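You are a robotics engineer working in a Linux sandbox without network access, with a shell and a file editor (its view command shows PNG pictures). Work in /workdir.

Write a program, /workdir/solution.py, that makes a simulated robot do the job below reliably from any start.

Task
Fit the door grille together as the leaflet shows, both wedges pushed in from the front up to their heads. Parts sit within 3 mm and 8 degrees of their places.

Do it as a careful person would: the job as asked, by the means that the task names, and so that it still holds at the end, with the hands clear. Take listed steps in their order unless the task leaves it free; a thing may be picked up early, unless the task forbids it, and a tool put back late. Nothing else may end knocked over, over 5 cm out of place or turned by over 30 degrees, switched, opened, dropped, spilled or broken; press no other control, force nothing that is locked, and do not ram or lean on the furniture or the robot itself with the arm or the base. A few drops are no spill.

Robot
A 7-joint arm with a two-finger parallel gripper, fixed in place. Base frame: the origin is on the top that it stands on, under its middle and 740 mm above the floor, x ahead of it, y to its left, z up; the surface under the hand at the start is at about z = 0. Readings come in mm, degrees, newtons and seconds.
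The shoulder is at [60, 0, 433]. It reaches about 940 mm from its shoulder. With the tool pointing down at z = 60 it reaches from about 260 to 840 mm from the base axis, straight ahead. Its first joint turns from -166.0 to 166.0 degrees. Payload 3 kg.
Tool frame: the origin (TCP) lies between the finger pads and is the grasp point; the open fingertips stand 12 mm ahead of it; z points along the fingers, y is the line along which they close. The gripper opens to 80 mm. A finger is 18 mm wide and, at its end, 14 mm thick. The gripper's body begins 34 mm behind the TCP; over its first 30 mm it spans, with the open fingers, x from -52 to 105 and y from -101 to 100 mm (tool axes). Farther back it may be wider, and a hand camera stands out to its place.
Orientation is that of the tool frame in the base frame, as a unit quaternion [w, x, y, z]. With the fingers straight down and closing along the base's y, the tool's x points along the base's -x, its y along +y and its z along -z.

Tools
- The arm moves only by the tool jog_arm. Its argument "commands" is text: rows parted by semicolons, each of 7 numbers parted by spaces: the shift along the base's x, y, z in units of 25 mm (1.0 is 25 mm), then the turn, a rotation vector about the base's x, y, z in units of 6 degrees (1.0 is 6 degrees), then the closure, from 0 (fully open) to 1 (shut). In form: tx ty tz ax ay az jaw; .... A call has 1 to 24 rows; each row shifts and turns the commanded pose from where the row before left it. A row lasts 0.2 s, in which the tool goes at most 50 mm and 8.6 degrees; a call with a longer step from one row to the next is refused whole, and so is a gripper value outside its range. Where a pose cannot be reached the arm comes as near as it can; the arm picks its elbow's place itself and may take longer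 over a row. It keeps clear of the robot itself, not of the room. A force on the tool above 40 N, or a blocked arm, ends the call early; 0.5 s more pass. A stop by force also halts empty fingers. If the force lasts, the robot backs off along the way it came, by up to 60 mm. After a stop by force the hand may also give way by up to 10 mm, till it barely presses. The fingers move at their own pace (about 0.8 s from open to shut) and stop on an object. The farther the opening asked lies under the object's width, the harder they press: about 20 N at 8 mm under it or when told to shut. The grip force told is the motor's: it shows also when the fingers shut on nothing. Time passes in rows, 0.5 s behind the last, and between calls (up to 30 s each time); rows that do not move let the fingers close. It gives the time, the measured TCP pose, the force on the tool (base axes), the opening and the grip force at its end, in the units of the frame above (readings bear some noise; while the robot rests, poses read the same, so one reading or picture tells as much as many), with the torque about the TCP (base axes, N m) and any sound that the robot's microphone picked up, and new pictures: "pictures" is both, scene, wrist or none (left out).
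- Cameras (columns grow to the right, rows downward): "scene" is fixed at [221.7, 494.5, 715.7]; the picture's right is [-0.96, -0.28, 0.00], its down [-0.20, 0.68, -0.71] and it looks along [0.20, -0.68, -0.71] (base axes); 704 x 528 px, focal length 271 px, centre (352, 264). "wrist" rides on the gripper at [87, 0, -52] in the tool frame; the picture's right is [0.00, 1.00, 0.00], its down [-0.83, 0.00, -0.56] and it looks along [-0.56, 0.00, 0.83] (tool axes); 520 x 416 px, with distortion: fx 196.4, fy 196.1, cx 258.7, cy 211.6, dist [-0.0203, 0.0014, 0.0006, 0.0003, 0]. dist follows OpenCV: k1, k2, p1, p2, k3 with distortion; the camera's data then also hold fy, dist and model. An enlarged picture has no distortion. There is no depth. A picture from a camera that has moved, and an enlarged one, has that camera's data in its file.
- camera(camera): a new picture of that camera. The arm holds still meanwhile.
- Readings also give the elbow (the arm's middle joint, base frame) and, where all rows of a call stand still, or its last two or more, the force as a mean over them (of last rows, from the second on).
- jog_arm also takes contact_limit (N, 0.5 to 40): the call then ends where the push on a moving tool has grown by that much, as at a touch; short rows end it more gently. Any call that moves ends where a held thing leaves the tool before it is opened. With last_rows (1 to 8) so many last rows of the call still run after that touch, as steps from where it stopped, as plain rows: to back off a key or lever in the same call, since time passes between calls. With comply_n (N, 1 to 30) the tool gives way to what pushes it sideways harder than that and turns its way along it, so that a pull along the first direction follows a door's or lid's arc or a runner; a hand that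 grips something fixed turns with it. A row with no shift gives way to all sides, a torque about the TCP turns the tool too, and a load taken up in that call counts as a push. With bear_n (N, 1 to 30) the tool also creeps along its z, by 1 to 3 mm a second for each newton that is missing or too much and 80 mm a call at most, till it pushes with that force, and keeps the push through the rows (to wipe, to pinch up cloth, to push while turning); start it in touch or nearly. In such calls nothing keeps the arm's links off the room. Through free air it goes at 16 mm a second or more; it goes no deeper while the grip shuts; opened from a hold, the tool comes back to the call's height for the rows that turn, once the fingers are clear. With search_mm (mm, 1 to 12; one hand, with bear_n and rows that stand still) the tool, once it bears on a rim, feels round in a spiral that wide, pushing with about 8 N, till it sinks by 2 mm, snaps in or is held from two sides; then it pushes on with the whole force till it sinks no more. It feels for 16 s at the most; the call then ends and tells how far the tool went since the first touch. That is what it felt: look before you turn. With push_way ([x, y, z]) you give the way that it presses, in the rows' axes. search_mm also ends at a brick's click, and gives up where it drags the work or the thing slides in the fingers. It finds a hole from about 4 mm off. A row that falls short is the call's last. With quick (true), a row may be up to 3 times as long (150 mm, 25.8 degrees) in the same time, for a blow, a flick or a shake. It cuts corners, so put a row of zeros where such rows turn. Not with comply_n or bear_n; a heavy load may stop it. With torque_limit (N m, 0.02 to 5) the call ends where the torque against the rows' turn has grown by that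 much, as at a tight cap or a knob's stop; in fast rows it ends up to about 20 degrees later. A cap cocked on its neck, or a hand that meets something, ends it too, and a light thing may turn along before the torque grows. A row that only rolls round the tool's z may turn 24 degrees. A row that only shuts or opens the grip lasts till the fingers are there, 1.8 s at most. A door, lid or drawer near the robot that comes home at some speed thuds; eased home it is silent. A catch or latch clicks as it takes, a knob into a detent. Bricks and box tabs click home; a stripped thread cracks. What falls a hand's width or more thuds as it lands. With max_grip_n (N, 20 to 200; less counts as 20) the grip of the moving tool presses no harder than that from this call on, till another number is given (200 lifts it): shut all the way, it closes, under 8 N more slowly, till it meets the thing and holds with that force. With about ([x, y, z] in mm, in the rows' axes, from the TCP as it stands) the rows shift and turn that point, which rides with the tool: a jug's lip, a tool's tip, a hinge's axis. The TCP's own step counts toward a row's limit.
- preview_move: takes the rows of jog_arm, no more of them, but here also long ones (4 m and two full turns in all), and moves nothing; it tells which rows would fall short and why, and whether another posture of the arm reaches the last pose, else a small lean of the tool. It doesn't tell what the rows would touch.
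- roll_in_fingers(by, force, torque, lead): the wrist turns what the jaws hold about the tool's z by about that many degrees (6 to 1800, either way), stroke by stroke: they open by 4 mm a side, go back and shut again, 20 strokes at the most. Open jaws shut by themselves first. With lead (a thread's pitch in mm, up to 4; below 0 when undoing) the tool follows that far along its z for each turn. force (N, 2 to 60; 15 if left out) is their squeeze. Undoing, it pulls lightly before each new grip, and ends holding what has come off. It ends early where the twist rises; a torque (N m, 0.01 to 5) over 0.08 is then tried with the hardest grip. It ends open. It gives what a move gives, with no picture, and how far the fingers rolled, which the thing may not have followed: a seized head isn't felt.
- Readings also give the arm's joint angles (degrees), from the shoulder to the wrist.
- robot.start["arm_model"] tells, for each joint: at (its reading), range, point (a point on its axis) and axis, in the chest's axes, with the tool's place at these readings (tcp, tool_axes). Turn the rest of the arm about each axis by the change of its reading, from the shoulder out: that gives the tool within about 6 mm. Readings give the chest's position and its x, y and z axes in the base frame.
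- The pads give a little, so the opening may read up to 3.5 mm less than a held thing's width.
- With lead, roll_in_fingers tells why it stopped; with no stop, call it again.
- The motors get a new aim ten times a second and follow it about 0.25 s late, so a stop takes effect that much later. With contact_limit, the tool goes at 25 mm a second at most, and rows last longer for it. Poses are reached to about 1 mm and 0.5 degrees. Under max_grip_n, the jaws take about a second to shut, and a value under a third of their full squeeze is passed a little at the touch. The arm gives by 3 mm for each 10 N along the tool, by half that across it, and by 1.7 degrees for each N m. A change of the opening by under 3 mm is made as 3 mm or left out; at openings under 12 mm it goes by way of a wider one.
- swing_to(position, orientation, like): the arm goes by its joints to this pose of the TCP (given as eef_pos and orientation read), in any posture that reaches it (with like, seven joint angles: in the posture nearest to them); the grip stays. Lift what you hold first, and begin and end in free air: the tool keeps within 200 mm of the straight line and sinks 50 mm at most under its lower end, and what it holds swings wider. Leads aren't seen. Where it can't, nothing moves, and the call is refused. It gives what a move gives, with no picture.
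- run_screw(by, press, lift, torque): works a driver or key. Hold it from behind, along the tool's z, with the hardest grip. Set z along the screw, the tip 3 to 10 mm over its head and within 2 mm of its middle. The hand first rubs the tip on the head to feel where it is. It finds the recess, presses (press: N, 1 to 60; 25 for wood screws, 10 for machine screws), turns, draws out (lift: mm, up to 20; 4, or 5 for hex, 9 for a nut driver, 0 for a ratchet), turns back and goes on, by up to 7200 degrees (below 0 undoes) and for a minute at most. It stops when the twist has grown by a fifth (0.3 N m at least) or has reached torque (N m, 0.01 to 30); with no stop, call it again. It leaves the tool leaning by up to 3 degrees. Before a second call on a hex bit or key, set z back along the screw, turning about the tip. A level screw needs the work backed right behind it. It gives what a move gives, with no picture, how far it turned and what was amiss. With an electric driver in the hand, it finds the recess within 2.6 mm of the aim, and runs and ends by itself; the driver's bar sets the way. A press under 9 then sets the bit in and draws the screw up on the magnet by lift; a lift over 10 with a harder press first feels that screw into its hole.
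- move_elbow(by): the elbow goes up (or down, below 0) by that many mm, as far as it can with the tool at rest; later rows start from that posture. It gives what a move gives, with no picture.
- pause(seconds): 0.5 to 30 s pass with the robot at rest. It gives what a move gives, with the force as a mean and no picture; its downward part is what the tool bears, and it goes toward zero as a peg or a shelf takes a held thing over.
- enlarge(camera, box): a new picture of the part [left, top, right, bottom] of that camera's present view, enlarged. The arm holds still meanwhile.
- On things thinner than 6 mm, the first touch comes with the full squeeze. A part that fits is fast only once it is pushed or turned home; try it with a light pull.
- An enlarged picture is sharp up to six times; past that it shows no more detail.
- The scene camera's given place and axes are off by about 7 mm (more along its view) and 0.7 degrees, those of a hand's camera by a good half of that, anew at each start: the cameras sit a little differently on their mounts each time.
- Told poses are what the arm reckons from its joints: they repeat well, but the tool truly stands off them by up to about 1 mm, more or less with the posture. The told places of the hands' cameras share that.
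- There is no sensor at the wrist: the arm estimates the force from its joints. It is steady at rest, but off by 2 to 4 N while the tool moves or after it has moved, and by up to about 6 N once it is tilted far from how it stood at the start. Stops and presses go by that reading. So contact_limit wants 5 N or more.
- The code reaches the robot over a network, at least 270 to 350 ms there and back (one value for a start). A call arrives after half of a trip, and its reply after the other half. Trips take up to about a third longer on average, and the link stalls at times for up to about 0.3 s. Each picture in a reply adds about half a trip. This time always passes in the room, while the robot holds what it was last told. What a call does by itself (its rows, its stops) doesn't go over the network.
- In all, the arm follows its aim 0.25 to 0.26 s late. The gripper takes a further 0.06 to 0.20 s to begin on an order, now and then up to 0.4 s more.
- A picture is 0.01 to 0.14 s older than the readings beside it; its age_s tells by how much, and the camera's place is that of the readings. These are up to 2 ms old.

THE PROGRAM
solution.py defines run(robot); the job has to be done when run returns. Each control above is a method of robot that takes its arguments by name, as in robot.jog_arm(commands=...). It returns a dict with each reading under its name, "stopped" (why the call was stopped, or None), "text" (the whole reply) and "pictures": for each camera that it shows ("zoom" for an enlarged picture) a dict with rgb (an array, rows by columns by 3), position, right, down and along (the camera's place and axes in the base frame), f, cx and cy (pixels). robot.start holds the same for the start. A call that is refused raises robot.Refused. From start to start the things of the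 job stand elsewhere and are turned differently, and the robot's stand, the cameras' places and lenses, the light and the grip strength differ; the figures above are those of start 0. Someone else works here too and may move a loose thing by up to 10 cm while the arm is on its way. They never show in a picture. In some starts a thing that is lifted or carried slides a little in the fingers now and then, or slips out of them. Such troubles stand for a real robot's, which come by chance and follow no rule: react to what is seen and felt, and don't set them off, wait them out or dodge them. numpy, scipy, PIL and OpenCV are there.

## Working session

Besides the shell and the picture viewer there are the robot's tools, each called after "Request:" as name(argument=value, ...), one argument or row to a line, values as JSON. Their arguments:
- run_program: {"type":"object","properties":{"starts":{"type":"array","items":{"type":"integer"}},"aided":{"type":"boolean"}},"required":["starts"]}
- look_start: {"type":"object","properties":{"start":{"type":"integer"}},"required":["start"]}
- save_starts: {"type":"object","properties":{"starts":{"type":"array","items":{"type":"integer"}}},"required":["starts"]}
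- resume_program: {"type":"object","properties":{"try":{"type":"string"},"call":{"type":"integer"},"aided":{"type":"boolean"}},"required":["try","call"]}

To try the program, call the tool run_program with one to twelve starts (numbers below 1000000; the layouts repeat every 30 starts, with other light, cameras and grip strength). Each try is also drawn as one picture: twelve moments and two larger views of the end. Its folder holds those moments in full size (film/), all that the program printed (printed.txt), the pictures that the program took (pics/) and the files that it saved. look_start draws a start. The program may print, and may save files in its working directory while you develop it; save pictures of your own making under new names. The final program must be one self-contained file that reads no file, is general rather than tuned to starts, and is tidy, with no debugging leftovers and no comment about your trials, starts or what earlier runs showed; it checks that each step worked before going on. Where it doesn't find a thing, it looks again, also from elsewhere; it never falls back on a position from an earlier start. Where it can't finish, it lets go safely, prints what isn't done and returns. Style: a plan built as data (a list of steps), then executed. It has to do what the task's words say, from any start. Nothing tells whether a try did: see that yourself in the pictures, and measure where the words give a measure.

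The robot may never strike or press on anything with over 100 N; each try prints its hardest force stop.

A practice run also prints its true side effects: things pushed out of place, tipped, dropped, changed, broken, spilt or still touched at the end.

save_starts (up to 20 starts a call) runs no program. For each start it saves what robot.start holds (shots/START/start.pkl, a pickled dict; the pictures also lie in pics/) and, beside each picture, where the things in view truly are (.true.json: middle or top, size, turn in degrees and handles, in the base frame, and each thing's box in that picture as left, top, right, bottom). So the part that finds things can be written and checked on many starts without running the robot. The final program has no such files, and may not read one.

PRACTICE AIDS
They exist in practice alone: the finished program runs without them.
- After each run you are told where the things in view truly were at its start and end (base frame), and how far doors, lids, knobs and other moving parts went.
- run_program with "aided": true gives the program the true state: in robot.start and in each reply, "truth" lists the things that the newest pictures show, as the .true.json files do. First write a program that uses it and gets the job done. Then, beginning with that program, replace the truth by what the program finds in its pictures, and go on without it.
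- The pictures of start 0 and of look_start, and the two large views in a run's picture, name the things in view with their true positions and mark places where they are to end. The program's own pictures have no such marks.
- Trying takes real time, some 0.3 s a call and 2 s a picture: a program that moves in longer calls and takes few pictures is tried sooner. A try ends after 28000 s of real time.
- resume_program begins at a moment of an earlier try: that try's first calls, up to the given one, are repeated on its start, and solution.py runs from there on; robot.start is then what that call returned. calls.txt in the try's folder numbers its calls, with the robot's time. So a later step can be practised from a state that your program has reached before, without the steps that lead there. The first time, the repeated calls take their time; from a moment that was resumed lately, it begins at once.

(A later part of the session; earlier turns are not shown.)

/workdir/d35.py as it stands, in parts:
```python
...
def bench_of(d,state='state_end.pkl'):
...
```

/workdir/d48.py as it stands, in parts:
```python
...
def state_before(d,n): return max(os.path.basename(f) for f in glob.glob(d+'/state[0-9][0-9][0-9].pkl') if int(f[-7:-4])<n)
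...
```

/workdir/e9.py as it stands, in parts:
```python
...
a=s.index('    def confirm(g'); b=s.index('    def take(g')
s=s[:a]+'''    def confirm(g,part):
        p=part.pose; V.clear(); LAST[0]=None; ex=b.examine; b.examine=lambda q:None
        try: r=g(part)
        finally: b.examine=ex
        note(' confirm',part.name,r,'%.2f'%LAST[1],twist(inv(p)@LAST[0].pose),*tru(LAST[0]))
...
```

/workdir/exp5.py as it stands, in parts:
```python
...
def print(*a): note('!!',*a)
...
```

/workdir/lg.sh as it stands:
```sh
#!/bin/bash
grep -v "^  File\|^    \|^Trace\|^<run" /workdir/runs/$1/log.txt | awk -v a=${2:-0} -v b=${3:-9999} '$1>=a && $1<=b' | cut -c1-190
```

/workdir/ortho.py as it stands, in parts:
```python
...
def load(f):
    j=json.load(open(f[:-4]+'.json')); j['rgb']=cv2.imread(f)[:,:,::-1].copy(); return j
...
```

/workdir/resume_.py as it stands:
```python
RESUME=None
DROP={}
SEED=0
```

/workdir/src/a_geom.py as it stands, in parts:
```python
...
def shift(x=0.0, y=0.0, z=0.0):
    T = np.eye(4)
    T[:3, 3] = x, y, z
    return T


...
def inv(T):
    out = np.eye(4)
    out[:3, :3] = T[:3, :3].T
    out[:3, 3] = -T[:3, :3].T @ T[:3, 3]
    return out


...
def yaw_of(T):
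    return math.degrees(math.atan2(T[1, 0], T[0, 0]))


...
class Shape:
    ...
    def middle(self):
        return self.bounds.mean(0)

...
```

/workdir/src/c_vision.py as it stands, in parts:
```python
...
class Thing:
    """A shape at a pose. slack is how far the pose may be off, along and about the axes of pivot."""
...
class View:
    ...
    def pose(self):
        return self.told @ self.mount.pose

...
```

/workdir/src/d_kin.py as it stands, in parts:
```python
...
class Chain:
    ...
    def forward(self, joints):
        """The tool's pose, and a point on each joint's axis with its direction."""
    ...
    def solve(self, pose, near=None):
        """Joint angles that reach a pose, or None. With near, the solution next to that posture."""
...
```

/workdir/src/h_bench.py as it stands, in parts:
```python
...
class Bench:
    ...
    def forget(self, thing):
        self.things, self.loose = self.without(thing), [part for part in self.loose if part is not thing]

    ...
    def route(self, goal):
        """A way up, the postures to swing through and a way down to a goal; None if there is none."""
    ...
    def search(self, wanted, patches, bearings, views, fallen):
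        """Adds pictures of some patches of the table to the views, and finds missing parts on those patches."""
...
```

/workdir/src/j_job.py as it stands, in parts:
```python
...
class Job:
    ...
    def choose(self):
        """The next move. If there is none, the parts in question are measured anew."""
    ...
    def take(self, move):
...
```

```bash
cd /workdir; cat src/j_job.py; cat exp5.py mk.sh
```

```text
# ---------------------------------------------------------------------------
# The job
# ---------------------------------------------------------------------------

TRIES = 8                                   # setbacks that a step may have
MOVES = 20                                  # moves that a step may take
NUDGES = ((0, 0), (0, 0), *both_ways(*np.array([(1.5, 0), (0, 1.5), (3, 0), (4.5, 0)])))   # along and across the view
ARRIVED, SEATED = 5.0, 2.5                  # millimetres from its seat at which a part is let go, and is passed
AS_TAKEN = (0.2, 0.1, 0.02, 0.1, 0.15, 0.1)     # slack of a part in the fingers: along the pads, across them and up
SLIDING = (0.7, 0.1, 0.7, 0.1, 1, 0.1)
HOPS_IN_HAND = [shift(*way) for way in both_ways(3 * X, 3 * Z, 8 * Z)] + [turn(Y, a) for a in both_ways(8)]
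SIDES = ((90, 55), (60, 45), (120, 45), (270, 35))  # bearings and slants from which the grille is looked over


class Job:
    def __init__(self, robot):
        self.arm = Arm(robot)
        self.bench = Bench(self.arm)
        self.fitted = {}                    # the part that each step has put in its seat
        self.barred = []                    # tool poses that have turned out to be of no use
        self.move = None                    # the move under way
        self.setbacks = Counter()           # how often each step has gone wrong

    def to_do(self):
        return [step for step in PLAN if step not in self.fitted]

    def choose(self):
        """The next move. If there is none, the parts in question are measured anew."""
        steps = self.to_do()
        for odd in (False, True):
            if move := Planner(self.bench, steps, self.barred, odd).next_move():
                return move
        self.barred.clear()
        for part in [part for part in self.bench.loose if part.name == steps[0].kind.name]:
            self.bench.examine(part)
        raise Setback("there is no way to take it")

    # -- taking and leaving --

    @property
    def kind(self):
        return KINDS[self.move.part.name]

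    @property
    def carried(self):
        """The part in the fingers, in the base frame."""
        return replace(self.bench.held, pose=self.arm.pose @ self.bench.held.pose)

    def approach(self, tool, start):
        """Goes to where the way to a tool pose starts; that pose is barred if the arm doesn't get there."""
        if not self.bench.travel(start):
            self.barred.append(tool)
            raise Setback("there is no free way")

    def grasp(self, part):
        """Comes in along the fingers and closes them on a part. They may touch down a little early."""
        arm, grip, short = self.arm, self.move.grip, 0.0
        tool = part.pose @ grip.pose
        aim = tool @ arm.lag
        if not (arm.line(self.kind.backed(aim), aim @ shift(z=-18), pace=5, contact_limit=10)
                and arm.line(aim, pace=2, contact_limit=10)):
            short = max(1 - (inv(tool) @ arm.pose)[2, 3], 1)
            if short > 3.5:
                self.barred.append(tool)
                self.bench.examined.clear()
                arm.line(self.kind.backed(tool), pace=10)
                raise Setback("the fingers met something")
            arm.line(tool @ shift(z=-short))
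        arm.jaws(0)
        if not (EMPTY if grip.landing else grip.width - 4) < arm.width < grip.width + grip.gape + 2.5:
            self.barred.append(tool)
            self.let_go(grip.opening)
            raise Setback("the fingers did not close on it")
        self.bench.forget(part)
        self.bench.held = Thing(part.name, part.shape, shift(z=short) @ inv(grip.settled), AS_TAKEN,
                                grip.settled @ inv(tool) @ shift(*tool[:3, 3]) @ turn(Z, yaw_of(tool @ turn(Z, 90)) - 90))

    def take(self, move):
        arm, bench, part, self.move = self.arm, self.bench, move.part, move
        arm.jaws(min(arm.opening, move.grip.opening))
        tool = part.pose @ move.grip.pose
        self.approach(tool, self.kind.backed(tool))
        arm.jaws(move.grip.opening)
        expected = part.pose
        if not bench.confirm(part) or (apart(part.pose, expected) > (5, 10)).any():
            raise Setback("it is no longer where it was")
        tool = part.pose @ move.grip.pose
        way_out = [shift(z=self.kind.rise) @ tool]
        if move.laid is None and half_in(part, move.goal):
            way_out = [move.goal @ shift(*self.kind.entries[-1]) @ move.grip.pose]
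        if not arm.reaches(self.kind.backed(tool), tool, *way_out):
            self.barred.append(tool)
            raise Setback("the arm does not reach it that way")
        self.grasp(part)
        if not arm.line(*way_out, pace=5, contact_limit=20):
            self.barred.append(tool)
            arm.line(tool, pace=2, contact_limit=10)
            self.let_go(move.grip.opening)
            raise Setback("it did not come up")

    def let_go(self, opening, sweep=None):
        """Opens the fingers and draws them back. With a sweep, their tips first push the part over."""
        arm, self.bench.held = self.arm, None
        arm.jaws(opening)
        if sweep is not None:
            arm.line(shift(z=12) @ arm.aim, shift(*sweep + 12 * Z) @ arm.aim, pace=4, contact_limit=10)
        arm.line(self.kind.backed(arm.aim), pace=10)

    def sight(self, base=None):
        """Measures how the part sits in the fingers and, in the same pictures, the thing that takes it."""
        if self.arm.width < EMPTY:
            raise Slip()
        views, bases = self.bench.pictures(self.carried), [base] if base else []
        part, slid = self.carried, replace(self.carried, slack=SLIDING)
        others = [thing for thing in self.bench.things if base is None or thing.name != base.name]
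        if verdict(part, views, [*others, *bases]) is None:
            fit(bases, views, [*others, part], reaches=(2, 1.5, 1, 0.7, 0.5, 0.5))
            return
        fit([part, *bases], views, others)
        score = verdict(part, views, [*others, *bases]) or 0.0
        slid_score = settle(slid, views, [*others, *bases], 3, HOPS_IN_HAND)
        if max(score, slid_score) < LIKELY:
            raise Setback("it does not sit in the fingers as it should")
        if slid_score > 1.15 * score + 0.03:
            part = slid
        self.bench.held.pose = inv(self.arm.pose) @ part.pose

    def set_down(self, goal, part, blind):
        """Brings the part in the fingers to a pose on the bench, from which it settles as the part given."""
        arm, bench, above = self.arm, self.bench, shift(z=self.kind.rise)
        self.approach(goal @ self.move.grip.settled, above @ goal @ inv(bench.held.pose))
        if not blind:
            self.sight()
        tool = goal @ inv(bench.held.pose) @ arm.lag
        arm.line(above @ tool, shift(z=-2) @ tool, pace=2, contact_limit=8)
        fall = (part.middle - apply(goal, part.shape.middle)) * (1, 1, 0)
        self.let_go(self.move.grip.parting, 20 * unit(fall) if np.linalg.norm(fall) > 12 else None)
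        bench.add_loose(part)
        if not bench.confirm(part):
            raise Setback("it did not stay where it was set down")

    def lay_down(self):
        """Lowers whatever is in the fingers onto free table, or else where it is, and lets go."""
        arm, bench = self.arm, self.bench
        hang = np.linalg.norm(bench.held.corners, axis=1).max()
        spots = bench.spots(self.carried, self.kind.fallen[0])
        with suppress(Setback):
            any(bench.travel(place @ shift(z=hang + 20) @ DOWN) for _, place in spots[:24:3])
        arm.line(shift(z=15 - arm.aim[2, 3]) @ arm.aim, pace=3, contact_limit=8)
        self.let_go(arm.width + 14)

    def unload(self):
        """Frees the hand: puts the part back where it was taken, or else down on the table."""
        self.arm.wait()
        if self.arm.width < EMPTY:
            self.bench.held = None
        if self.bench.held and not self.move.grip.landing and not half_in(self.move.part, self.move.goal):
            with suppress(Setback):
                self.set_down(self.move.part.pose, self.move.part, False)
            self.arm.wait()
        if self.bench.held and self.arm.width >= EMPTY:
            self.lay_down()
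        self.bench.held = None

    # -- fitting --

    def feel_for_middle(self, base, in_base):
        """Touches the posts with a rail from the front and from behind, and corrects the frame's place by that."""
        arm, aim, seat, touches = self.arm, self.arm.aim, base.pose @ in_base, []
        for way in both_ways(6 * seat[:3, 1]):
            arm.line(shift(*way) @ aim, pace=1.5, contact_limit=10)
            touches.append(twist(inv(seat) @ self.carried.pose))
        base.pose = seat @ untwist(np.mean(touches, 0) * (0, 1, 0, 0, 0, 1)) @ inv(in_base)

    def press_home(self, kind, base, in_base):
        """Takes the part in the fingers down its way in, with new aims until it has reached its seat."""
        arm, lag, out = self.arm, np.eye(4), unit(kind.entries[-1])

        def go(*offsets, pace=2.0, force=kind.push):
            tools = [base.pose @ in_base @ shift(*offset) @ inv(self.bench.held.pose) @ lag for offset in offsets]
            return arm.line(*tools, pace=pace, contact_limit=force)

        def clears_shoulders():
            self.feel_for_middle(base, in_base)
            go(Z * (kind.shoulders + 4), Z * (kind.shoulders - 5), pace=1.5)
            self.sight()
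            return angle(self.carried.pose[:3, 2], Z) < 1.5

        for offset in kind.entries:
            if not go(offset, pace=5):
                raise Setback("it met something on its way in")
            self.sight(base)
            lag = arm.lag
            go(offset)
        for along, across in NUDGES:
            sideways = unit(np.cross(out, self.bench.held.pose[:3, :3].T @ arm.camera[:3, 2]))
            aside = along * np.cross(sideways, out) + across * sideways
            if not kind.shoulders:
                go(kind.entries[-1] + aside, aside - 4 * out)
            elif go(kind.entries[-1] + aside, Z * (kind.shoulders + 4) + aside) and clears_shoulders():
                go(Z * kind.drop)
            if arm.width < EMPTY:
                raise Slip()
            if abs(twist(inv(base.pose @ in_base @ shift(z=kind.drop)) @ self.carried.pose)[:3] @ out) < ARRIVED:
                return
            if not go(kind.entries[-1], pace=5, force=20):
                return
            self.sight(base)
        raise Setback("it did not go into its seat")

    def insert(self, step):
        """Brings the part in the fingers to its seat. One that slips out on its way in may still have got there."""
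        bench, goal = self.bench, self.move.goal
        base = replace(bench.named(step.onto.name)[0], slack=(1.5, 1.5, 0.03, 0.02, 0.02, 0.3), pivot=np.eye(4))
        in_base = inv(base.pose) @ goal
        self.approach(goal @ shift(z=step.kind.drop) @ self.move.grip.pose,
                      goal @ shift(*step.kind.entries[0]) @ inv(bench.held.pose))
        with suppress(Slip):
            self.press_home(step.kind, base, in_base)
        self.let_go(self.move.grip.parting)
        self.fitted[step] = Thing(step.kind.name, step.kind.shape, goal)
        bench.things.append(self.fitted[step])
        correction = base.pose @ in_base @ inv(goal)
        for thing in (*bench.named(GRILLE_FRAME.name), *self.fitted.values()):
            thing.pose = correction @ thing.pose

    # -- checking --

    def look_over(self, step, views):
        """A fitted part as these pictures show it, in its seat or part way out; None if they don't show it."""
        part, out = self.fitted[step], unit(step.kind.entries[-1])
        slack = (*(0.2 + 2 * np.abs(out)), 0.05, 0.05, 0.05)
        trials = [replace(part, pose=part.pose @ shift(*k * out), slack=slack) for k in (0, 5, 10, 16, 24)]
        scores = [settle(trial, views, self.bench.without(part), 2) for trial in trials]
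        best = np.argmax(np.multiply(scores, (1.3, 1, 1, 1, 1)))
        return trials[best] if scores[best] > SURE else None

    def inspect(self, step, views):
        """Makes sure that a part is in its seat, looking from other sides where there is doubt.

        One that is not counts as loose again."""
        part, sightings = self.fitted[step], []
        for side in (None, *SIDES):
            seen = self.look_over(step, [self.bench.close_up(part, *side)] if side else views)
            if seen and twist(inv(part.pose) @ seen.pose)[:3] @ unit(step.kind.entries[-1]) < SEATED:
                return
            sightings += [seen] if seen and side else []
            if len(sightings) > 1:
                break
        self.bench.forget(self.fitted.pop(step))
        if sightings:
            self.bench.add_loose(sightings[-1])
        raise Setback(f"the {step.what} is not in its seat")

    def review(self, kinds):
        """Looks over all fitted parts of some kinds."""
        steps = [step for step in self.fitted if step.kind in kinds]
        corners = np.concatenate([self.fitted[step].corners for step in steps])
        views = [self.bench.look_at(corners, *side, 260) for side in SIDES[1:3]]
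        for step in steps:
            self.inspect(step, views)

    # -- the steps --

    def explore(self):
        """Gets to know the bench, from other sides if it fails."""
        for aside in (0, 35, -35):
            self.bench = Bench(self.arm)
            try:
                self.bench.explore([step.kind for step in PLAN], aside)
                return
            except Setback as setback:
                print(f"looking round: {setback}")
        raise Setback("the bench could not be made out")

    def advance(self, step):
        """Makes one move towards a step's end, and checks it."""
        near, wanted = self.arm.pose[:3, 3] if self.move else self.bench.base[:3, 3], self.to_do()
        if self.bench.held:
            self.unload()
        self.bench.restock([later.kind for later in wanted], near)
        if self.bench.missing([step.kind]):
            self.setbacks[step] += TRIES // 2
            raise Setback("it is not to be found")
        move = self.choose()
        self.take(move)
        if move.laid:
            self.set_down(move.goal, move.laid, bool(move.grip.landing))
        else:
            self.insert(step)
            self.inspect(step, self.bench.pictures(self.fitted[step]))
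            if step.review:
                self.review(step.review)

    def carry_out(self):
        """Works through the plan in its order; a part found out of its seat comes up again."""
        moves, setbacks = Counter(), self.setbacks
        while steps := self.to_do():
            step = steps[0]
            if moves[step] >= MOVES or setbacks[step] >= TRIES:
                raise Setback(f"the {step.what} could not be fitted")
            moves[step] += 1
            try:
                self.advance(step)
            except Setback as setback:
                print(f"{step.what}: {setback}")
                setbacks[step] += 1

    def withdraw(self):
        """Leaves the hand empty and in free air."""
        with suppress(Setback):
            if self.bench.held:
                self.unload()
        with suppress(Setback):
            self.bench.get_clear()

    def run(self):
        try:
            self.explore()
            self.carry_out()
        except (Setback, self.arm.robot.Refused) as reason:
            print(f"Stopped: {reason}")
        self.withdraw()
        left = [step.what for step in self.to_do()]
        print(f"Not fitted: {', '.join(left)}." if left else "The grille is together.")


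def run(robot):
    Job(robot).run()


# ---- dev wrapper ----
import pickle,time,os,traceback,resource
np.set_printoptions(precision=1,suppress=True,linewidth=200)
LOG=[]; SHOTS=[]; TRUTH=[]; print0=print
def print(*a): note('!!',*a)
def flat(t):
    if isinstance(t,dict): return [t] if 'name' in t else [x for v in t.values() for x in flat(v)]
    return [x for v in t for x in flat(v)] if isinstance(t,(list,tuple)) else []
class Counting:
    def __init__(s,r,n=0): s.r=r; s.start=r.start; s.Refused=r.Refused; s.n=n; s.t=0; s.last=None
    def __getattr__(s,k):
        def call(**kw):
            s.n+=1
            try: rep=getattr(s.r,k)(**kw)
            except s.Refused as e: note('REFUSED',k,str(e)[:150]); raise
            s.t=rep.get('time_s',s.t); s.last=rep
            if rep.get('truth'): TRUTH[:]=flat(rep['truth'])
            if rep.get('stopped'): note('  stop:',str(rep['stopped'])[11:60],np.array(rep['ft_force']))
            if k=='preview_move' and 'fall short' in rep['text']: note('  preview:',rep['text'][:160])
            return rep
        return call
def note(*a): LOG.append(f'{R.n} {R.t:.0f}s '+' '.join('['+' '.join(('%.1f'%v).replace('-0.0','0').replace('0.0','0') if abs(v)<10 else '%.0f'%v for v in x)+']' if isinstance(x,np.ndarray) else str(x) for x in a)); open('log.txt','a').write(LOG[-1]+'\n')
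def draw(view,things,tag):
    im=np.clip(255*(view.rgb[:,:,::-1]/255.*1.2)**0.8,0,255).astype('u1').copy()
    for t,col in zip(things,((0,255,0),(255,0,255),(0,255,255))):
        P,D,r=view.contour(t,[o for o in things if o is not t],4)
        for p in view.project(apply(t.pose,P))[0]: im[int(round(p[1])),int(round(p[0]))]=col
    cv2.putText(im,tag,(5,18),0,0.55,(0,255,255),1); cv2.imwrite(f'o{R.n:03d}_{len(SHOTS):03d}.jpg',im); SHOTS.append(1)
SHAPES={k.name:k.shape for k in (*KINDS.values(),GRILLE_FRAME,LEAFLET_STAND,*HOLDERS)}; SHAPES['stand']=STAND
def save(J,name):
    b,a=J.bench,J.arm
    pickle.dump(dict(start=J.start0,n=R.n,things=[(t.name,t.pose,t.slack,t.pivot) for t in b.things],loose=[b.things.index(t) for t in b.loose],
        fitted={PLAN.index(s):b.things.index(t) for s,t in J.fitted.items()},base=b.base,planes=b.planes,bare=b.bare,votes=b.votes,mount=a.mount.pose,colour=a.mount.table_colour,
        cam=a.camera_readings,aim=a.aim,pose=a.pose,joints=a.joints,opening=a.opening,width=a.width,barred=J.barred,truth=list(TRUTH)),open(name,'wb'))
def restore(J,W):
    b,a=J.bench,J.arm; b.things=[Thing(n,SHAPES[n],p,s,v) for n,p,s,v in W['things']]; b.loose=[b.things[i] for i in W['loose']]
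    J.fitted={PLAN[k]:b.things[i] for k,i in W['fitted'].items()}; b.base,b.planes,b.bare=W['base'],W['planes'],W['bare']; b.votes=W['votes']
    a.mount.pose,a.mount.table_colour,a.camera_readings,a.aim,a.pose,a.joints,a.opening,a.width,J.barred=(W[k] for k in 'mount colour cam aim pose joints opening width barred'.split())
def instrument(J):
    b,a=J.bench,J.arm; V=[]; globals()['Bench']=lambda arm:(b.__init__(arm),b)[1]
    def wrap(o,name,f):
        g=getattr(o,name); setattr(o,name,lambda *x,**k:f(g,*x,**k))
    def view(g,*x):
        v=g(*x); V.append(v); del V[:-2]; VIEWS.append((R.n,a.pose,a.width,a.joints)); return v
    def confirm(g,part):
        p=part.pose; V.clear(); LAST[0]=None; ex=b.examine; b.examine=lambda q:None
        try: r=g(part)
        finally: b.examine=ex
        note(' confirm',part.name,r,'%.2f'%LAST[1],twist(inv(p)@LAST[0].pose),*tru(LAST[0]))
        for v in V: draw(v,[LAST[0]],'confirm')
        if not r: b.examine(part)
        return r
    def feel(g,base,in_base):
        p=base.pose; ln=a.line
        def line(*x,**k):
            r=ln(*x,**k); note('  touch',twist(inv(p@in_base)@J.carried.pose),'F',a.force); return r
        a.line=line
        try: g(base,in_base)
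        finally: a.line=ln
        note(' feel',twist(inv(p)@base.pose))
    wrap(J,'feel_for_middle',feel)
    def take(g,m):
        note('TAKE',m.part.name,m.part.middle.round(),'cost %.1f tilt %.0f'%(m.cost,angle((m.part.pose@m.grip.pose)[:3,2],-Z)),'makeshift'*bool(m.grip.landing),*(('to',m.goal[:2,3]) if m.laid else ())); g(m); note(' width',a.width)
    def tru(p):
        c=[t for t in TRUTH if t['name']==p.name]
        if not c: return ()
        t=min(c,key=lambda t:np.linalg.norm(t['centre']-p.middle)); return ('TRUE',t['centre']-p.middle,'tilt %d/%d'%(t['tilt'],angle(p.pose[:3,2],Z)))
    def settle_(t,*x,**k):
        r=settle0(t,*x,**k); LAST[:]=[t,r]; return r
    settle0=settle; LAST=[None,0]; globals()['settle']=settle_
    def sight(g,base=None):
        V.clear(); n=0; h=b.held; before=h.pose; LAST[0]=None
        try: return g(base)
        finally:
            part=replace(h,pose=a.pose@h.pose); G=b.named(base.name)[0].pose if base else None
            free=twist(inv(a.pose@before@h.pivot)@LAST[0].pose@h.pivot)[[0,2,4]] if LAST[0] else '-'
            note(' sight %.2f'%(verdict(part,V[n:],b.things) or 0),'free %.2f'%LAST[1],free,'hand',twist(inv(h.pivot)@J.move.grip.settled@h.pose@h.pivot)[[0,1,2,4]],*(('base',twist(inv(G)@base.pose)[[0,1,5]]) if base else ()),*tru(part))
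            for v in V[n:]: draw(v,[part]+([base] if base else []),'sight')
    def press(g,step,base,in_base):
        try: g(step,base,in_base)
        finally:
            if b.held: note(' pressed',twist(inv(base.pose@in_base)@J.carried.pose),'F',a.force)
    def look_over(g,step,views):
        r=g(step,views); p=J.fitted[step]; note(' look_over',step.what[:14],r and twist(inv(p.pose)@r.pose)[:3],'%.2f'%(verdict(p,views,b.without(p)) or 0),*tru(p))
        for v in views: draw(v,[p],'over')
        return r
    wrap(J,'press_home',press); wrap(J,'look_over',look_over)
    def complete(g,step):
        if not b.held: save(J,f'state{R.n:03d}.pkl')
        note('STEP',step.what,'cpu',round(time.process_time())); return g(step)
    def find(g,wanted,*x,**k):
        r=g(wanted,*x,**k)
        if wanted and J.move: note(' find',[w.name[:6] for w in wanted],*[x for t in r for x in (t.name[:6],apply(inv(b.base),t.middle),*tru(t))])
        return r
    def examine(g,part):
        n=len(b.phantoms); g(part); p=part if len(b.phantoms)>n else b.things[-1]
        note(' examine',part.name,'PHANTOM' if p is part else '%.2f'%(verdict(p,V,b.without(p)) or 0),apply(inv(b.base),p.middle),*tru(p))
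        for v in V: draw(v,[p],'examine')
    rng=np.random.default_rng(int(abs(a.pose[:3,3].sum())*10)+R.n+SEED); dropped=Counter()
    def swing(g,last):
        h=b.held
        if h and a.width>EMPTY and rng.random()<DROP.get(h.name,0)*0.3**dropped[h.name]:
            dropped[h.name]+=1; k=rng.uniform(0.02,0.95); first=a.joints; g(first+k*(last-first)); note('INJECT',h.name,apply(inv(b.base),a.pose[:3,3]))
            a.opening=a.width+16; nxt=a.chain.forward(first+min(1,k+25/np.abs(last-first).max())*(last-first))[0]
            try: a.line(nxt,pace=30)
            except Slip: pass
            a.jaws(0); raise Slip()
        return g(last)
    wrap(b,'examine',examine); wrap(a,'swing',swing)
    wrap(a,'view',view); wrap(b,'confirm',confirm); wrap(J,'take',take); wrap(J,'sight',sight); wrap(J,'advance',complete); wrap(b,'find',find)
def run(robot):
    global R,VIEWS; VIEWS=[]
    W=pickle.loads(RESUME) if RESUME else None
    R=Counting(robot,W['n'] if W else 0)
    if W: R.start=W['start']
    J=Job(R); J.start0={k:v for k,v in R.start.items() if k!='truth'}
    if W: restore(J,W); J.explore=lambda *a:None
    instrument(J)
    try: J.run()
    except Exception as e: note('EXC',repr(e)); print0(LOG[-1]); open('log.txt','a').write(traceback.format_exc())
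    save(J,'state_end.pkl'); pickle.dump(VIEWS,open('views.pkl','wb'))
    print0(sum('!!' in l for l in LOG),'setbacks',len(J.fitted),'fitted; t',R.t,'cpu',round(time.process_time()),'MB',resource.getrusage(0).ru_maxrss//1024)
#!/bin/bash
# mk.sh [state.pkl] : dev build, optionally resuming from a saved state
cd /workdir
python - "$@" <<'PY'
import sys,pickle
if len(sys.argv)>1:
    d=open(sys.argv[1],'rb').read(); W=pickle.loads(d); print('resume at call',W['n'])
    import zlib,base64; s=f"import zlib,base64\nRESUME=zlib.decompress(base64.b64decode({base64.b64encode(zlib.compress(d))!r}))\n"
else: s='RESUME=None\n'
import os; open('resume_.py','w').write(s+'DROP='+os.environ.get('DROP','{}')+'\nSEED='+os.environ.get('SEED','0')+'\n')
PY
./build.sh exp5.py resume_.py
```

```bash
cd /workdir; ls runs | tail -30 | tr '\n' ' '; echo; python - <<'E'
import glob,re
for f in sorted(glob.glob('runs/02[5-9]*/log.txt')+glob.glob('runs/03*/log.txt')):
    L=open(f).read().split('\n'); take=''
    for i,l in enumerate(L):
        if 'TAKE' in l: take=l; n=0
        m=re.search(r'sight .*hand \[(.*?)\]',l)
        if m:
            v=[float(x) for x in m.group(1).split()]
            if (abs(v[0])>2 or abs(v[2])>2 or abs(v[3])>3) and n<2: n+=1; print(f.split('/')[1][:12],take.split()[3],l[:150])
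E
```

```text
025_start11 025_start12 025_start13 025_start2 025_start3 025_start4 025_start5 025_start6 025_start7 025_start8 025_start9 026_start2 026_start5 026_start7 026_start8 027_start8 028_start1 028_start10 028_start3 028_start4 028_start6 028_start9 029_start4 030_start11 030_start12 030_start16 030_start2 030_start4 030_start5 030_start6 
025_start11 slotted 60 185s  sight 0.72 free 0.72 [0.3 -4.4 0.7] hand [0.3 0.2 -4.4 0.7] TRUE [-0.2 1.2 0.7] tilt 1/0
025_start4 slotted 55 158s  sight 0.78 free 0.78 [0.1 -5.2 0.3] hand [0.1 0.2 -5.2 0.3] TRUE [-0.1 0.5 0.6] tilt 0/0
026_start5 twisted 99 230s  sight 0.57 free 0.57 [0.2 -15 0.3] hand [0.2 0 -15 0.3] base [0 -0.2 0] TRUE [0.1 0.7 0.2] tilt 0/0
026_start5 twisted 103 236s  sight 0.51 free 0.51 [-0.1 0.2 0] hand [0.4 0 -15 0.3] base [0.5 -0.2 0] TRUE [0.4 0.3 0.2] tilt 0/0
026_start7 copper 240 568s  sight 0.76 free 0.76 [0 -4.2 1.1] hand [0 -0.3 -4.2 1.1] base [0.3 -0.2 0.1] TRUE [-1.0 -1.2 -1.2] tilt 2/1
026_start7 copper 243 574s  sight 0.00 free 0.76 - hand [0 -0.3 -4.2 1.1] base [0.1 -0.6 0.3] TRUE [-0.8 -1.2 -1.0] tilt 0/0
026_start7 copper 259 613s  sight 0.75 free 0.75 [0 -2.2 -0.8] hand [0 -0.3 -2.2 -0.8] base [0.3 -0.1 -0.1] TRUE [-0.3 -1.3 -0.6] tilt 0/0
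026_start7 copper 262 619s  sight 0.00 free 0.75 - hand [0 -0.3 -2.2 -0.8] base [-0.3 -0.4 -0.1] TRUE [-0.2 -0.7 -1.2] tilt 1/0
026_start8 brass 284 682s  sight 0.23 free 0.23 [0.1 -1.7 6.9] hand [0.1 0.1 -1.7 6.9] TRUE [-0.3 1.0 0.3] tilt 5/7
028_start1 cap 258 521s  sight 0.81 free 0.81 [0 -1.0 -5.6] hand [-0.3 0.3 -1.1 -4.9] base [0 0 0] TRUE [0.4 1.1 0.7] tilt 6/6
028_start1 cap 262 529s  sight 0.80 free 0.80 [-1.9 -1.5 -11] hand [-2.0 0.4 -2.7 -16] base [0 0 0] TRUE [0.1 1.0 1.0] tilt 10/10
028_start4 twisted 119 281s  sight 0.55 free 0.55 [-0.3 -17 0] hand [-0.3 0.1 -17 0] base [0.3 0.4 0.1] TRUE [-1.0 0.1 0] tilt 0/0
028_start4 twisted 123 288s  sight 0.53 free 0.53 [0.1 -0.1 0.1] hand [-0.3 0.1 -17 0] base [0.3 0.5 0] TRUE [-1.2 -0.2 0.2] tilt 0/0
030_start11 twisted 109 267s  sight 0.48 free 0.48 [-1.5 -11 -0.5] hand [-1.5 0 -11 -0.5] base [0.4 0 0] TRUE [-0.4 1.7 -6.8] tilt 1/0
030_start11 twisted 113 275s  sight 0.42 free 0.49 [0 -6.8 0.6] hand [-1.4 -0.1 -11 -0.5] base [0.5 -0.1 0] TRUE [0.1 1.5 -6.5] tilt 1/0
030_start11 copper 200 440s  sight 0.68 free 0.68 [0.2 -3.2 2.0] hand [0.2 0 -3.2 2.0] base [-0.3 -0.9 0] TRUE [0.4 -0.1 -0.3] tilt 1/2
030_start11 copper 203 446s  sight 0.00 free 0.68 - hand [0.2 0 -3.2 2.0] base [0.2 -0.8 0.1] TRUE [-0.2 0 -0.9] tilt 3/0
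030_start11 brass 346 731s  sight 0.72 free 0.72 [0.5 -0.5 -17] hand [0.9 0 -0.5 -17] base [0.2 -1.0 0.2] TRUE [1.0 2.2 -5.0] tilt 0/16
030_start11 brass 350 737s  sight 0.74 free 0.74 [-1.3 -1.2 -1.0] hand [0 0 -0.7 -17] base [1.1 -1.0 0] TRUE [0.7 0.9 -1.3] tilt 7/0
030_start2 copper 225 509s  sight 0.72 free 0.72 [-0.7 -3.7 0.5] hand [-0.7 -0.2 -3.7 0.5] base [0.2 0.7 -0.1] TRUE [0.4 0.4 -1.3] tilt 2/0
030_start2 copper 228 515s  sight 0.00 free 0.72 - hand [-0.7 -0.2 -3.7 0.5] base [0.3 1.2 -0.1] TRUE [0.4 -0.1 -1.2] tilt 3/0
030_start2 copper 292 637s  sight 0.59 free 0.59 [-0.1 -4.4 0.4] hand [-0.1 -0.3 -4.4 0.4] base [1.4 -0.4 0] TRUE [-0.1 0.3 -1.1] tilt 1/0
030_start2 copper 295 643s  sight 0.00 free 0.59 - hand [-0.1 -0.3 -4.4 0.4] base [2.2 -0.2 0] TRUE [-0.2 0.4 -0.6] tilt 1/0
030_start4 slotted 69 186s  sight 0.78 free 0.78 [0 -3.7 0] hand [0 0.1 -3.7 0] TRUE [0.1 0.6 0.9] tilt 0/0
030_start4 copper 248 532s  sight 0.61 free 0.61 [-1.8 -1.4 -3.2] hand [-1.8 -0.1 -1.4 -3.2] base [0.7 0.1 -0.1] TRUE [0.4 0.5 -1.0] tilt 0/3
030_start4 copper 251 538s  sight 0.00 free 0.61 - hand [-1.8 -0.1 -1.4 -3.2] base [1.5 0.1 -0.1] TRUE [0 -0.2 -0.5] tilt 3/0
030_start6 twisted 78 212s  sight 0.51 free 0.51 [-0.1 -15 -0.1] hand [-0.1 0 -15 -0.1] base [-0.1 -0.5 0] TRUE [0.2 -0.8 1.0] tilt 0/0
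030_start6 twisted 82 221s  sight 0.52 free 0.51 [0 0.3 0] hand [0 -0.1 -15 -0.1] base [-0.3 -0.5 0.1] TRUE [0.7 -0.6 0.4] tilt 1/0
030_start6 copper 408 1062s  sight 0.80 free 0.80 [-0.7 -0.9 -3.9] hand [-0.7 -0.2 -0.9 -3.9] base [0.3 -0.2 0] TRUE [-2.8 -0.6 1.1] tilt 55/3
030_start6 copper 411 1068s  sight 0.00 free 0.80 - hand [-0.7 -0.2 -0.9 -3.9] base [-0.7 -0.4 0.1] TRUE [-2.9 -0.7 1.4] tilt 51/0
```

```bash
cd /workdir; ./lg.sh 030_start11 330 372; cat d48.py d35.py; ls runs/030_start11 | grep -E 'o34|o35|state3'
```

```text
333 710s  confirm brass wedge True 0.68 [0.1 -0.1 0 0 0 -0.4] TRUE [0.3 0.9 0.5] tilt 0/0
338 718s  width 11.6
343 727s  sight 0.58 free 0.68 [0.9 -2.5 -8.7] hand [0.4 0 0 0] base [0.1 -0.9 0] TRUE [-0.4 0 -0.5] tilt 0/0
346 731s  sight 0.72 free 0.72 [0.5 -0.5 -17] hand [0.9 0 -0.5 -17] base [0.2 -1.0 0.2] TRUE [1.0 2.2 -5.0] tilt 0/16
348 736s   stop: row 7: the force on the tool changed by as much a [-0.1 -3.0 2.1]
350 737s  sight 0.74 free 0.74 [-1.3 -1.2 -1.0] hand [0 0 -0.7 -17] base [1.1 -1.0 0] TRUE [0.7 0.9 -1.3] tilt 7/0
351 741s   stop: row 8: the force on the tool changed by as much a [0.1 -1.4 5.9]
353 742s  sight 0.73 free 0.75 [-0.3 -0.9 -2.0] hand [-0.2 0 -0.8 -17] base [1.4 -0.8 0] TRUE [0.8 1.8 -1.5] tilt 6/0
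354 745s   stop: row 6: the force on the tool changed by as much a [-0.6 -3.6 3.7]
356 746s  sight 0.76 free 0.78 [-0.1 -0.7 -2.0] hand [-0.3 0 -0.8 -17] base [1.0 -0.8 0] TRUE [0.8 1.6 -1.7] tilt 6/0
357 749s   stop: row 7: the force on the tool changed by as much a [-0.1 -4.0 1.8]
359 750s  sight 0.76 free 0.76 [0 -0.8 -1.2] hand [-0.3 0 -0.8 -17] base [1.0 -0.6 0.2] TRUE [1.2 0.8 -0.8] tilt 6/0
360 753s   stop: row 6: the force on the tool changed by as much a [-0.2 -1.6 6.7]
362 754s  sight 0.75 free 0.77 [0 -0.8 -1.9] hand [-0.3 0 -0.9 -17] base [1.2 -0.8 0.2] TRUE [0.6 1.3 -1.6] tilt 6/0
363 758s   stop: row 6: the force on the tool changed by as much a [-1.5 -3.1 2.2]
365 759s  sight 0.76 free 0.76 [0 -0.9 -1.9] hand [-0.3 0 -0.9 -17] base [1.2 -0.8 0] TRUE [0.5 1.3 -1.4] tilt 5/0
366 762s   stop: row 5: the force on the tool changed by as much a [0 -2.0 2.8]
368 763s  sight 0.76 free 0.77 [0 -0.9 -1.8] hand [-0.4 0 -0.9 -17] base [1.2 -0.4 0.1] TRUE [0.6 1.5 -0.5] tilt 5/0
369 767s   stop: row 11: the force on the tool changed by as much  [0.8 -1.9 3.9]
370 768s   stop: row 3: the force on the tool changed by as much a [1.9 0.2 8.2]
370 768s  pressed [-1.1 -28 4.9 0.4 0.3 0.1] F [1.9 0.2 8.2]
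from d35 import *
def views_at(d,lo,hi,state):
    J,fs,view=bench_of(d,state); VW=pickle.load(open(d+'/views.pkl','rb')); out=[]
    for k,(n,pose,w,j) in enumerate(VW):
        if lo<=n<=hi: v=view(fs[k],w); v.scenery=list(J.bench.things); v.n=n; out.append(v)
    return J,out
def state_before(d,n): return max(os.path.basename(f) for f in glob.glob(d+'/state[0-9][0-9][0-9].pkl') if int(f[-7:-4])<n)
def pm(v,k): return cv2.cvtColor((v.paints[k]*255).astype('u1'),8)
if __name__=='__main__':
  ims=[]
  for d,lo,hi,name in (('runs/028_start1',348,351,'bud finial'),('runs/028_start4',129,131,'beaded picket')):
    J,vs=views_at(d,lo,hi,state_before(d,lo)); b=J.bench; p=[t for t in b.loose if t.name==name][0]; o=b.without(p)
    print(settle(p,vs,o,4,hops_on_table(p)),[np.round(support(v,p,o),2) for v in vs])
    for v in vs:
        pts=apply(p.pose,p.shape.skin[:,0]); vis=~v.hidden(pts,b.things)&v.shows(v.project(pts)[0]); c=v.colours-v.mount.table_colour
        print(np.percentile(c[v.index(pts[vis])],[10,50,90],axis=0))
        ims+=[overlay(v,[p],1.1,others=o),pm(v,GREY),pm(v,TABLE)]
  tile(ims,3)
from dev import *
from types import SimpleNamespace as NS
def bench_of(d,state='state_end.pkl'):
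    W=pickle.load(open(f'{d}/{state}','rb')); m=Mount((1,)*6,W['mount'],W['colour']); cam=untwist(np.median(W['cam'],0))
    vs=[]
    for f in sorted(glob.glob(d+'/pics/*.png'),key=lambda f:int(os.path.basename(f).split('_')[0])):
        if '/000_' in f: continue
        vs.append(f)
    def view(f,w=80):
        v=View(load(f),m); v.name=os.path.basename(f); v.hand=[Thing('h',hand_shape(w),v.told@inv(cam))]; return v
    J=Job(NS(start=W['start'])); b,a=J.bench,J.arm
    SHAPES={k.name:k.shape for k in (*KINDS.values(),GRILLE_FRAME,LEAFLET_STAND,*HOLDERS)}; SHAPES['stand']=STAND
    b.things=[Thing(n,SHAPES[n],p,s,v) for n,p,s,v in W['things']]; b.loose=[b.things[i] for i in W['loose']]
    J.fitted={PLAN[k]:b.things[i] for k,i in W['fitted'].items()}; b.base,b.planes,b.bare,b.votes=W['base'],W['planes'],W['bare'],W.get('votes'); J.truth=W.get('truth')
    a.mount=m; a.lens.mount=m; a.camera_readings,a.aim,a.pose,a.joints,a.opening,a.width,J.barred=(W[k] for k in 'cam aim pose joints opening width barred'.split())
    return J,vs,view
if __name__=='__main__':
  ims=[]
  for s in (5,8):
    J,fs,view=bench_of(f'runs/025_start{s}'); b=J.bench; vs=[view(f) for f in fs[-4:]]
    T={5:(21,-646,133),8:(506,-7,-125)}[s]; rest=LEAFLET_STAND.rests[0]; t=rest.thing('l',shift(*T[:2])@turn(Z,T[2]))
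    print(s,'true',settle(t,vs,b.things,10),[np.round(support(v,t,b.things),2) for v in vs],t.middle,yaw_of(t.pose))
    for k in (1,4):
        print([(round(float(p),2),pl[:2,3].round()) for p,pl in proposals(vs[:k],b.things,rest,b.places(b.base[:3,3],450,8),yaw_of(b.base),5)])
        print([(round(float(sc),2),th.middle.round(),round(yaw_of(th.pose))) for sc,th in b.sightings(LEAFLET_STAND,[rest],vs[:k],b.base[:3,3],450,1)])
    v=vs[1]; ims+=[overlay(v,[t],gain=1),cv2.cvtColor((v.paints[PAPER]*255).astype('u1'),8)]
    pts=apply(t.pose,LEAFLET.skin[::20,0]); print(np.percentile((v.colours-v.mount.table_colour)[v.index(pts)],[25,50,75],axis=0))
  tile(ims,2)
o343_092.jpg
o346_093.jpg
o350_094.jpg
o353_095.jpg
o356_096.jpg
o359_097.jpg
state302.pkl
state328.pkl
state382.pkl
```

```bash
cd /workdir; python - <<'E'
import cv2,numpy as np
ims=[cv2.imread(f'runs/030_start11/{n}.jpg') for n in ('o343_092','o346_093','o350_094')]
cv2.imwrite('pics/t.png',np.hstack(ims))
E
```

```text
(no output)
```

View /workdir/pics/t.png

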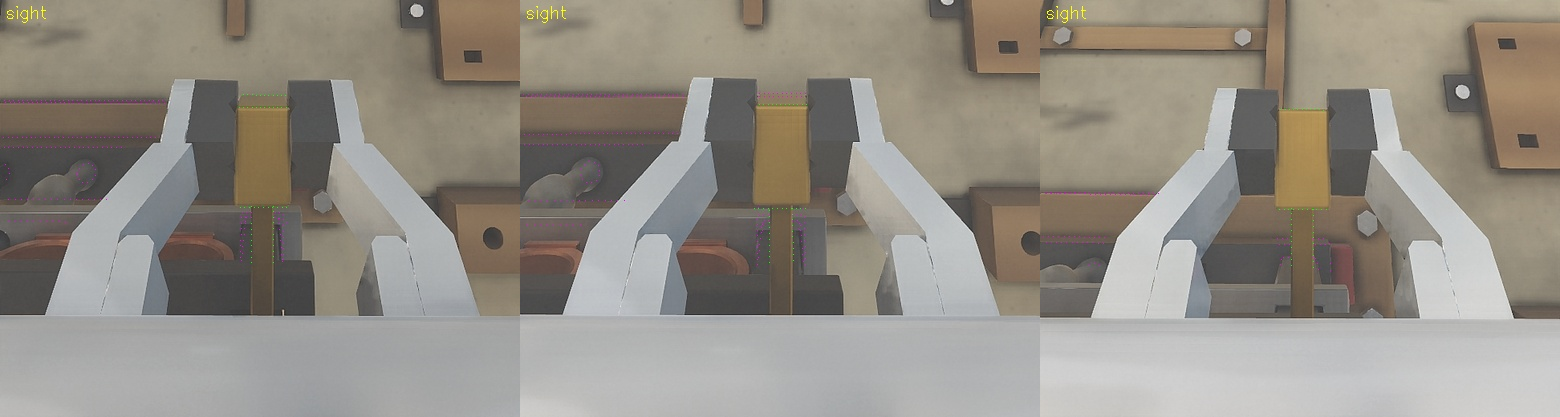

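```bash
cd /workdir; ./lg.sh 030_start2 385 520 | cut -c1-210 | head -50; tail -12 runs/030_start2/calls.txt | cut -c1-330
```

```text
388 811s  confirm bud finial True 0.47 [0.6 -1.1 0 0 0 0] TRUE [0.6 0.4 0] tilt 0/0
393 820s  width 18.0
396 828s REFUSED swing_to it found no way there; nothing moved
399 840s   stop: row 10: the arm was blocked; the commanded pose i [-0.3 0.6 -1.3]
399 840s !! right wedge: the arm was stopped on its way
399 840s STEP right wedge cpu 211
400 842s EXC TypeError("unsupported operand type(s) for -: 'NoneType' and 'float'")
387 811.4 s enlarge
388 812.1 s preview_move
389 814.7 s jog_arm
390 817.5 s jog_arm
391 818.8 s jog_arm
392 820.0 s jog_arm
393 825.1 s jog_arm
394 828.2 s swing_to
395 834.9 s jog_arm
396 836.5 s jog_arm
397 839.5 s jog_arm
398 841.8 s pause
```

```bash
cd /workdir; ./lg.sh 030_start2 355 390 | cut -c1-200; cat > d53.py <<'E'
from d48 import *
d='runs/030_start2'; J,fs,view=bench_of(d,state_before(d,385)); b,a=J.bench,J.arm
print('base',b.base[:3,3],yaw_of(b.base)); 
for t in b.things: print(t.name,t.middle.round(),end='; ')
W=pickle.load(open(d+'/state_end.pkl','rb')); print('\nend',W['pose'].round(2),W['joints'],W['aim'][:3,3])
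m=J.choose(); print(m.part.name,m.part.middle,m.goal[:3,3],m.cost)
tool=m.part.pose@m.grip.pose; a.aim=a.pose=shift(z=8)@tool; a.joints=a.chain.solve(a.aim); a.opening=0;a.width=18; b.forget(m.part); b.held=Thing(m.part.name,m.part.shape,inv(m.grip.settled))
up,post,down=b.route(shift(z=8)@m.goal@m.grip.settled)
print([p[:3,3] for p in up],post,[p[:3,3] for p in down])
for j in np.linspace(post[0],post[-1],7): print(j,a.chain.forward(j)[0][:3,3])
E
export OMP_NUM_THREADS=1 OPENBLAS_NUM_THREADS=1; python d53.py
```

```text
355 734s  sight 0.77 free 0.76 [1.1 -0.7 0.1] hand [-0.6 0.1 -0.1 2.4] base [0 0 0] TRUE [0.7 -0.4 -0.8] tilt 0/0
356 741s   stop: row 21: the force on the tool changed by as much  [2.0 1.3 -5.3]
356 741s  pressed [2.3 0 3.6 0 0.4 0.2] F [2.0 1.3 -5.3]
360 744s  look_over cap rail [1.2 0.1 -0.4] 0.45 TRUE [-1.4 -0.4 -0.2] tilt 0/0
360 744s STEP left wedge cpu 189
360 744s TAKE brass wedge [415 68 10] cost 3.8 tilt 0 
365 756s  confirm brass wedge True 0.71 [1.0 2.3 0 -0.1 0 0.4] TRUE [-0.6 -0.4 0.5] tilt 0/0
370 764s  width 11.5
375 773s  sight 0.65 free 0.66 [0.9 0 0.3] hand [0.7 0 0 0.1] base [1.3 1.1 -0.1] TRUE [0.3 0.9 -0.4] tilt 0/0
378 777s  sight 0.65 free 0.64 [0.4 -0.1 0.2] hand [0.9 0 0 0.2] base [1.4 1.3 -0.1] TRUE [-0.2 1.1 0.4] tilt 0/0
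380 784s   stop: row 22: the force on the tool changed by as much  [1.0 3.4 0]
380 784s  pressed [0.1 -1.0 0 0.2 -0.1 0] F [1.0 3.4 0]
383 787s  look_over left wedge [0.4 -1.5 -0.3] 0.29 TRUE [0 1.9 0.5] tilt 0/0
383 787s STEP right wedge cpu 194
383 787s TAKE bud finial [286 -78 22] cost 2.3 tilt 12  to [250 -215]
388 811s  confirm bud finial True 0.47 [0.6 -1.1 0 0 0 0] TRUE [0.6 0.4 0] tilt 0/0
base [ 470.07 -154.69   -0.  ] -179.4594975110522
stand [-22.  38. 250.]; frame [ 470. -157.   97.]; leaflet [ 540. -402.  133.]; ball finial [ 535. -257.   21.]; bud finial [286. -78.  22.]; ball finial [ 368. -284.   21.]; brass wedge [208. -76.   9.]; picket rack [ 761. -189.   15.]; ring tray [750. -59.   7.]; rail rest [470. -25.   6.]; twisted picket [ 520. -157.   99.]; twisted picket [ 420. -157.   99.]; beaded picket [ 470. -157.   99.]; slotted rail [ 470. -157.  117.]; copper ring [ 395. -157.  137.]; copper ring [ 445. -157.  137.]; copper ring [ 495. -157.  137.]; copper ring [ 545. -157.  136.]; cap rail [ 470. -157.  165.]; brass wedge [ 572. -158.  178.]; 
end [[  -0.84   -0.51   -0.18  252.8 ]
 [  -0.5     0.86   -0.1  -214.2 ]
 [   0.2     0.     -0.98   56.6 ]
 [   0.      0.      0.      1.  ]] [ -23.5   38.6   -1.4  143.9  116.7   -9.8 -171.6] [ 252.7 -214.2   56.6]
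bud finial [286.06 -77.55  22.  ] [ 250.07 -214.69    0.  ] 2.3427452913105378
[array([286.76, -77.73,  50.22]), array([286.76, -77.73,  95.22]), array([298.3 , -72.85, 138.44]), array([328.72, -82.18, 170.26]), array([359.15, -91.51, 202.08])] [array([-15.01,  -3.5 ,   0.48, 162.8 , -17.17,  34.87,  16.3 ]), array([-13.24, -31.33,  -1.33, 151.3 ,   6.91,  44.63, -33.91]), array([ -31.79,    5.66,    9.17,  156.51,  133.45,  -19.46, -197.88])] [array([ 258.76, -209.57,  164.24]), array([ 258.76, -209.57,  139.24]), array([ 258.76, -209.57,  114.24]), array([ 250.7 , -214.32,   70.22]), array([ 250.7 , -214.32,   25.22])]
[-15.01  -3.5    0.48 162.8  -17.17  34.87  16.3 ] [359.15 -91.51 202.08]
[-17.81  -1.98   1.93 161.75   7.93  25.82 -19.39] [396.28 -94.15 205.47]
[-20.6   -0.45   3.38 160.7   33.03  16.76 -55.09] [ 421.22 -125.92  212.79]
[-23.4    1.08   4.82 159.66  58.14   7.71 -90.79] [ 417.76 -172.94  217.82]
[ -26.2     2.61    6.27  158.61   83.24   -1.35 -126.48] [ 381.45 -213.31  217.35]
[ -28.99    4.13    7.72  157.56  108.34  -10.4  -162.18] [ 321.91 -225.85  212.4 ]
[ -31.79    5.66    9.17  156.51  133.45  -19.46 -197.88] [ 259.7  -198.91  207.95]
```

```bash
cd /workdir; grep -A1 REFUSED runs/0[23]*/log.txt | cut -c1-170 | head -40; python - <<'E'
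import pickle,glob,numpy as np
np.set_printoptions(precision=0,suppress=True,linewidth=200)
# loose-part radii per layout
import json
for s in range(20):
    f=glob.glob(f'shots/{s}/pics/*scene*.true.json')
    if not f: continue
    T=json.load(open(f[0])); 
    def flat(t):
        if isinstance(t,dict): return [t] if 'name' in t else [x for v in t.values() for x in flat(v)]
        return [x for v in t for x in flat(v)] if isinstance(t,(list,tuple)) else []
    print(s,[(t['name'][:4],int(np.hypot(*t['centre'][:2]))) for t in flat(T) if 'centre' in t and np.hypot(*t['centre'][:2])<330])
E
```

```text
runs/025_start12/log.txt:31 61s REFUSED swing_to it found no way there; nothing moved
runs/025_start12/log.txt-42 81s  confirm twisted picket False 0.00 [0 0 0 0 0 0] TRUE [869 101 1.6] tilt 0/0
--
runs/025_start2/log.txt:29 52s REFUSED swing_to it found no way there; nothing moved
runs/025_start2/log.txt:32 57s REFUSED swing_to it found no way there; nothing moved
runs/025_start2/log.txt-49 126s  confirm cap rail True 0.75 [-0.8 0.7 0 -0.1 0.1 0.2] TRUE [-0.1 0.3 1.2] tilt 0/0
--
runs/025_start6/log.txt:29 55s REFUSED swing_to it found no way there; nothing moved
runs/025_start6/log.txt-42 112s  confirm ball finial True 0.58 [-0.2 -0.1 0 0.1 -0.1 0] TRUE [-1.9 0 1.1] tilt 0/0
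--
runs/025_start9/log.txt:29 61s REFUSED swing_to it found no way there; nothing moved
runs/025_start9/log.txt-42 90s STEP left twisted picket
--
runs/026_start2/log.txt:29 59s REFUSED swing_to it found no way there; nothing moved
runs/026_start2/log.txt:32 63s REFUSED swing_to it found no way there; nothing moved
runs/026_start2/log.txt-49 133s  confirm beaded picket True 0.56 [-0.2 1.0 0 0.2 -0.2 0] TRUE [-0.6 0.6 0] tilt 0/0
--
runs/026_start7/log.txt:511 1148s REFUSED swing_to it found no way there; nothing moved
runs/026_start7/log.txt-523 1178s  find ['copper'] []
--
runs/026_start7/log.txt:530 1194s REFUSED swing_to it found no way there; nothing moved
runs/026_start7/log.txt-542 1226s  find ['copper'] []
--
runs/026_start7/log.txt:579 1325s REFUSED swing_to it found no way there; nothing moved
runs/026_start7/log.txt-591 1356s  find ['copper'] []
--
runs/026_start7/log.txt:598 1372s REFUSED swing_to it found no way there; nothing moved
runs/026_start7/log.txt-610 1404s  find ['copper'] []
--
runs/026_start7/log.txt:647 1503s REFUSED swing_to it found no way there; nothing moved
runs/026_start7/log.txt-659 1534s  find ['copper'] []
--
runs/026_start7/log.txt:666 1550s REFUSED swing_to it found no way there; nothing moved
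runs/026_start7/log.txt-678 1582s  find ['copper'] []
--
runs/026_start7/log.txt:715 1681s REFUSED swing_to it found no way there; nothing moved
runs/026_start7/log.txt:722 1701s REFUSED swing_to it found no way there; nothing moved
runs/026_start7/log.txt-731 1726s  find ['copper'] []
--
runs/026_start7/log.txt:738 1742s REFUSED swing_to it found no way there; nothing moved
0 [('ball', 278), ('bras', 243)]
1 [('ball', 244), ('bras', 282)]
2 [('bud ', 295), ('bras', 221)]
3 [('ball', 285), ('ball', 296), ('bras', 312)]
4 [('bud ', 329), ('bras', 284), ('bras', 200)]
5 [('bud ', 296), ('ball', 224), ('bras', 249), ('bras', 188)]
6 [('ball', 274), ('bras', 241), ('bras', 318)]
7 [('bud ', 274), ('ball', 176), ('bras', 279)]
8 [('ball', 311), ('bras', 258), ('bras', 310)]
9 [('bud ', 284), ('ball', 281), ('bras', 267)]
10 [('ball', 255)]
11 [('ball', 291), ('bras', 242), ('bras', 190)]
12 [('ball', 287), ('ball', 276), ('bras', 274), ('bras', 305)]
13 [('ball', 286), ('ball', 270), ('bras', 309)]
14 [('ball', 233), ('bras', 302), ('bras', 221)]
15 [('ball', 247), ('bras', 269)]
16 [('ball', 248), ('bras', 226), ('bras', 261)]
17 [('ball', 275), ('bras', 226), ('bras', 299)]
18 [('bud ', 301), ('ball', 239), ('bras', 316), ('bras', 161)]
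19 [('ball', 205), ('bras', 311), ('bras', 192)]
```

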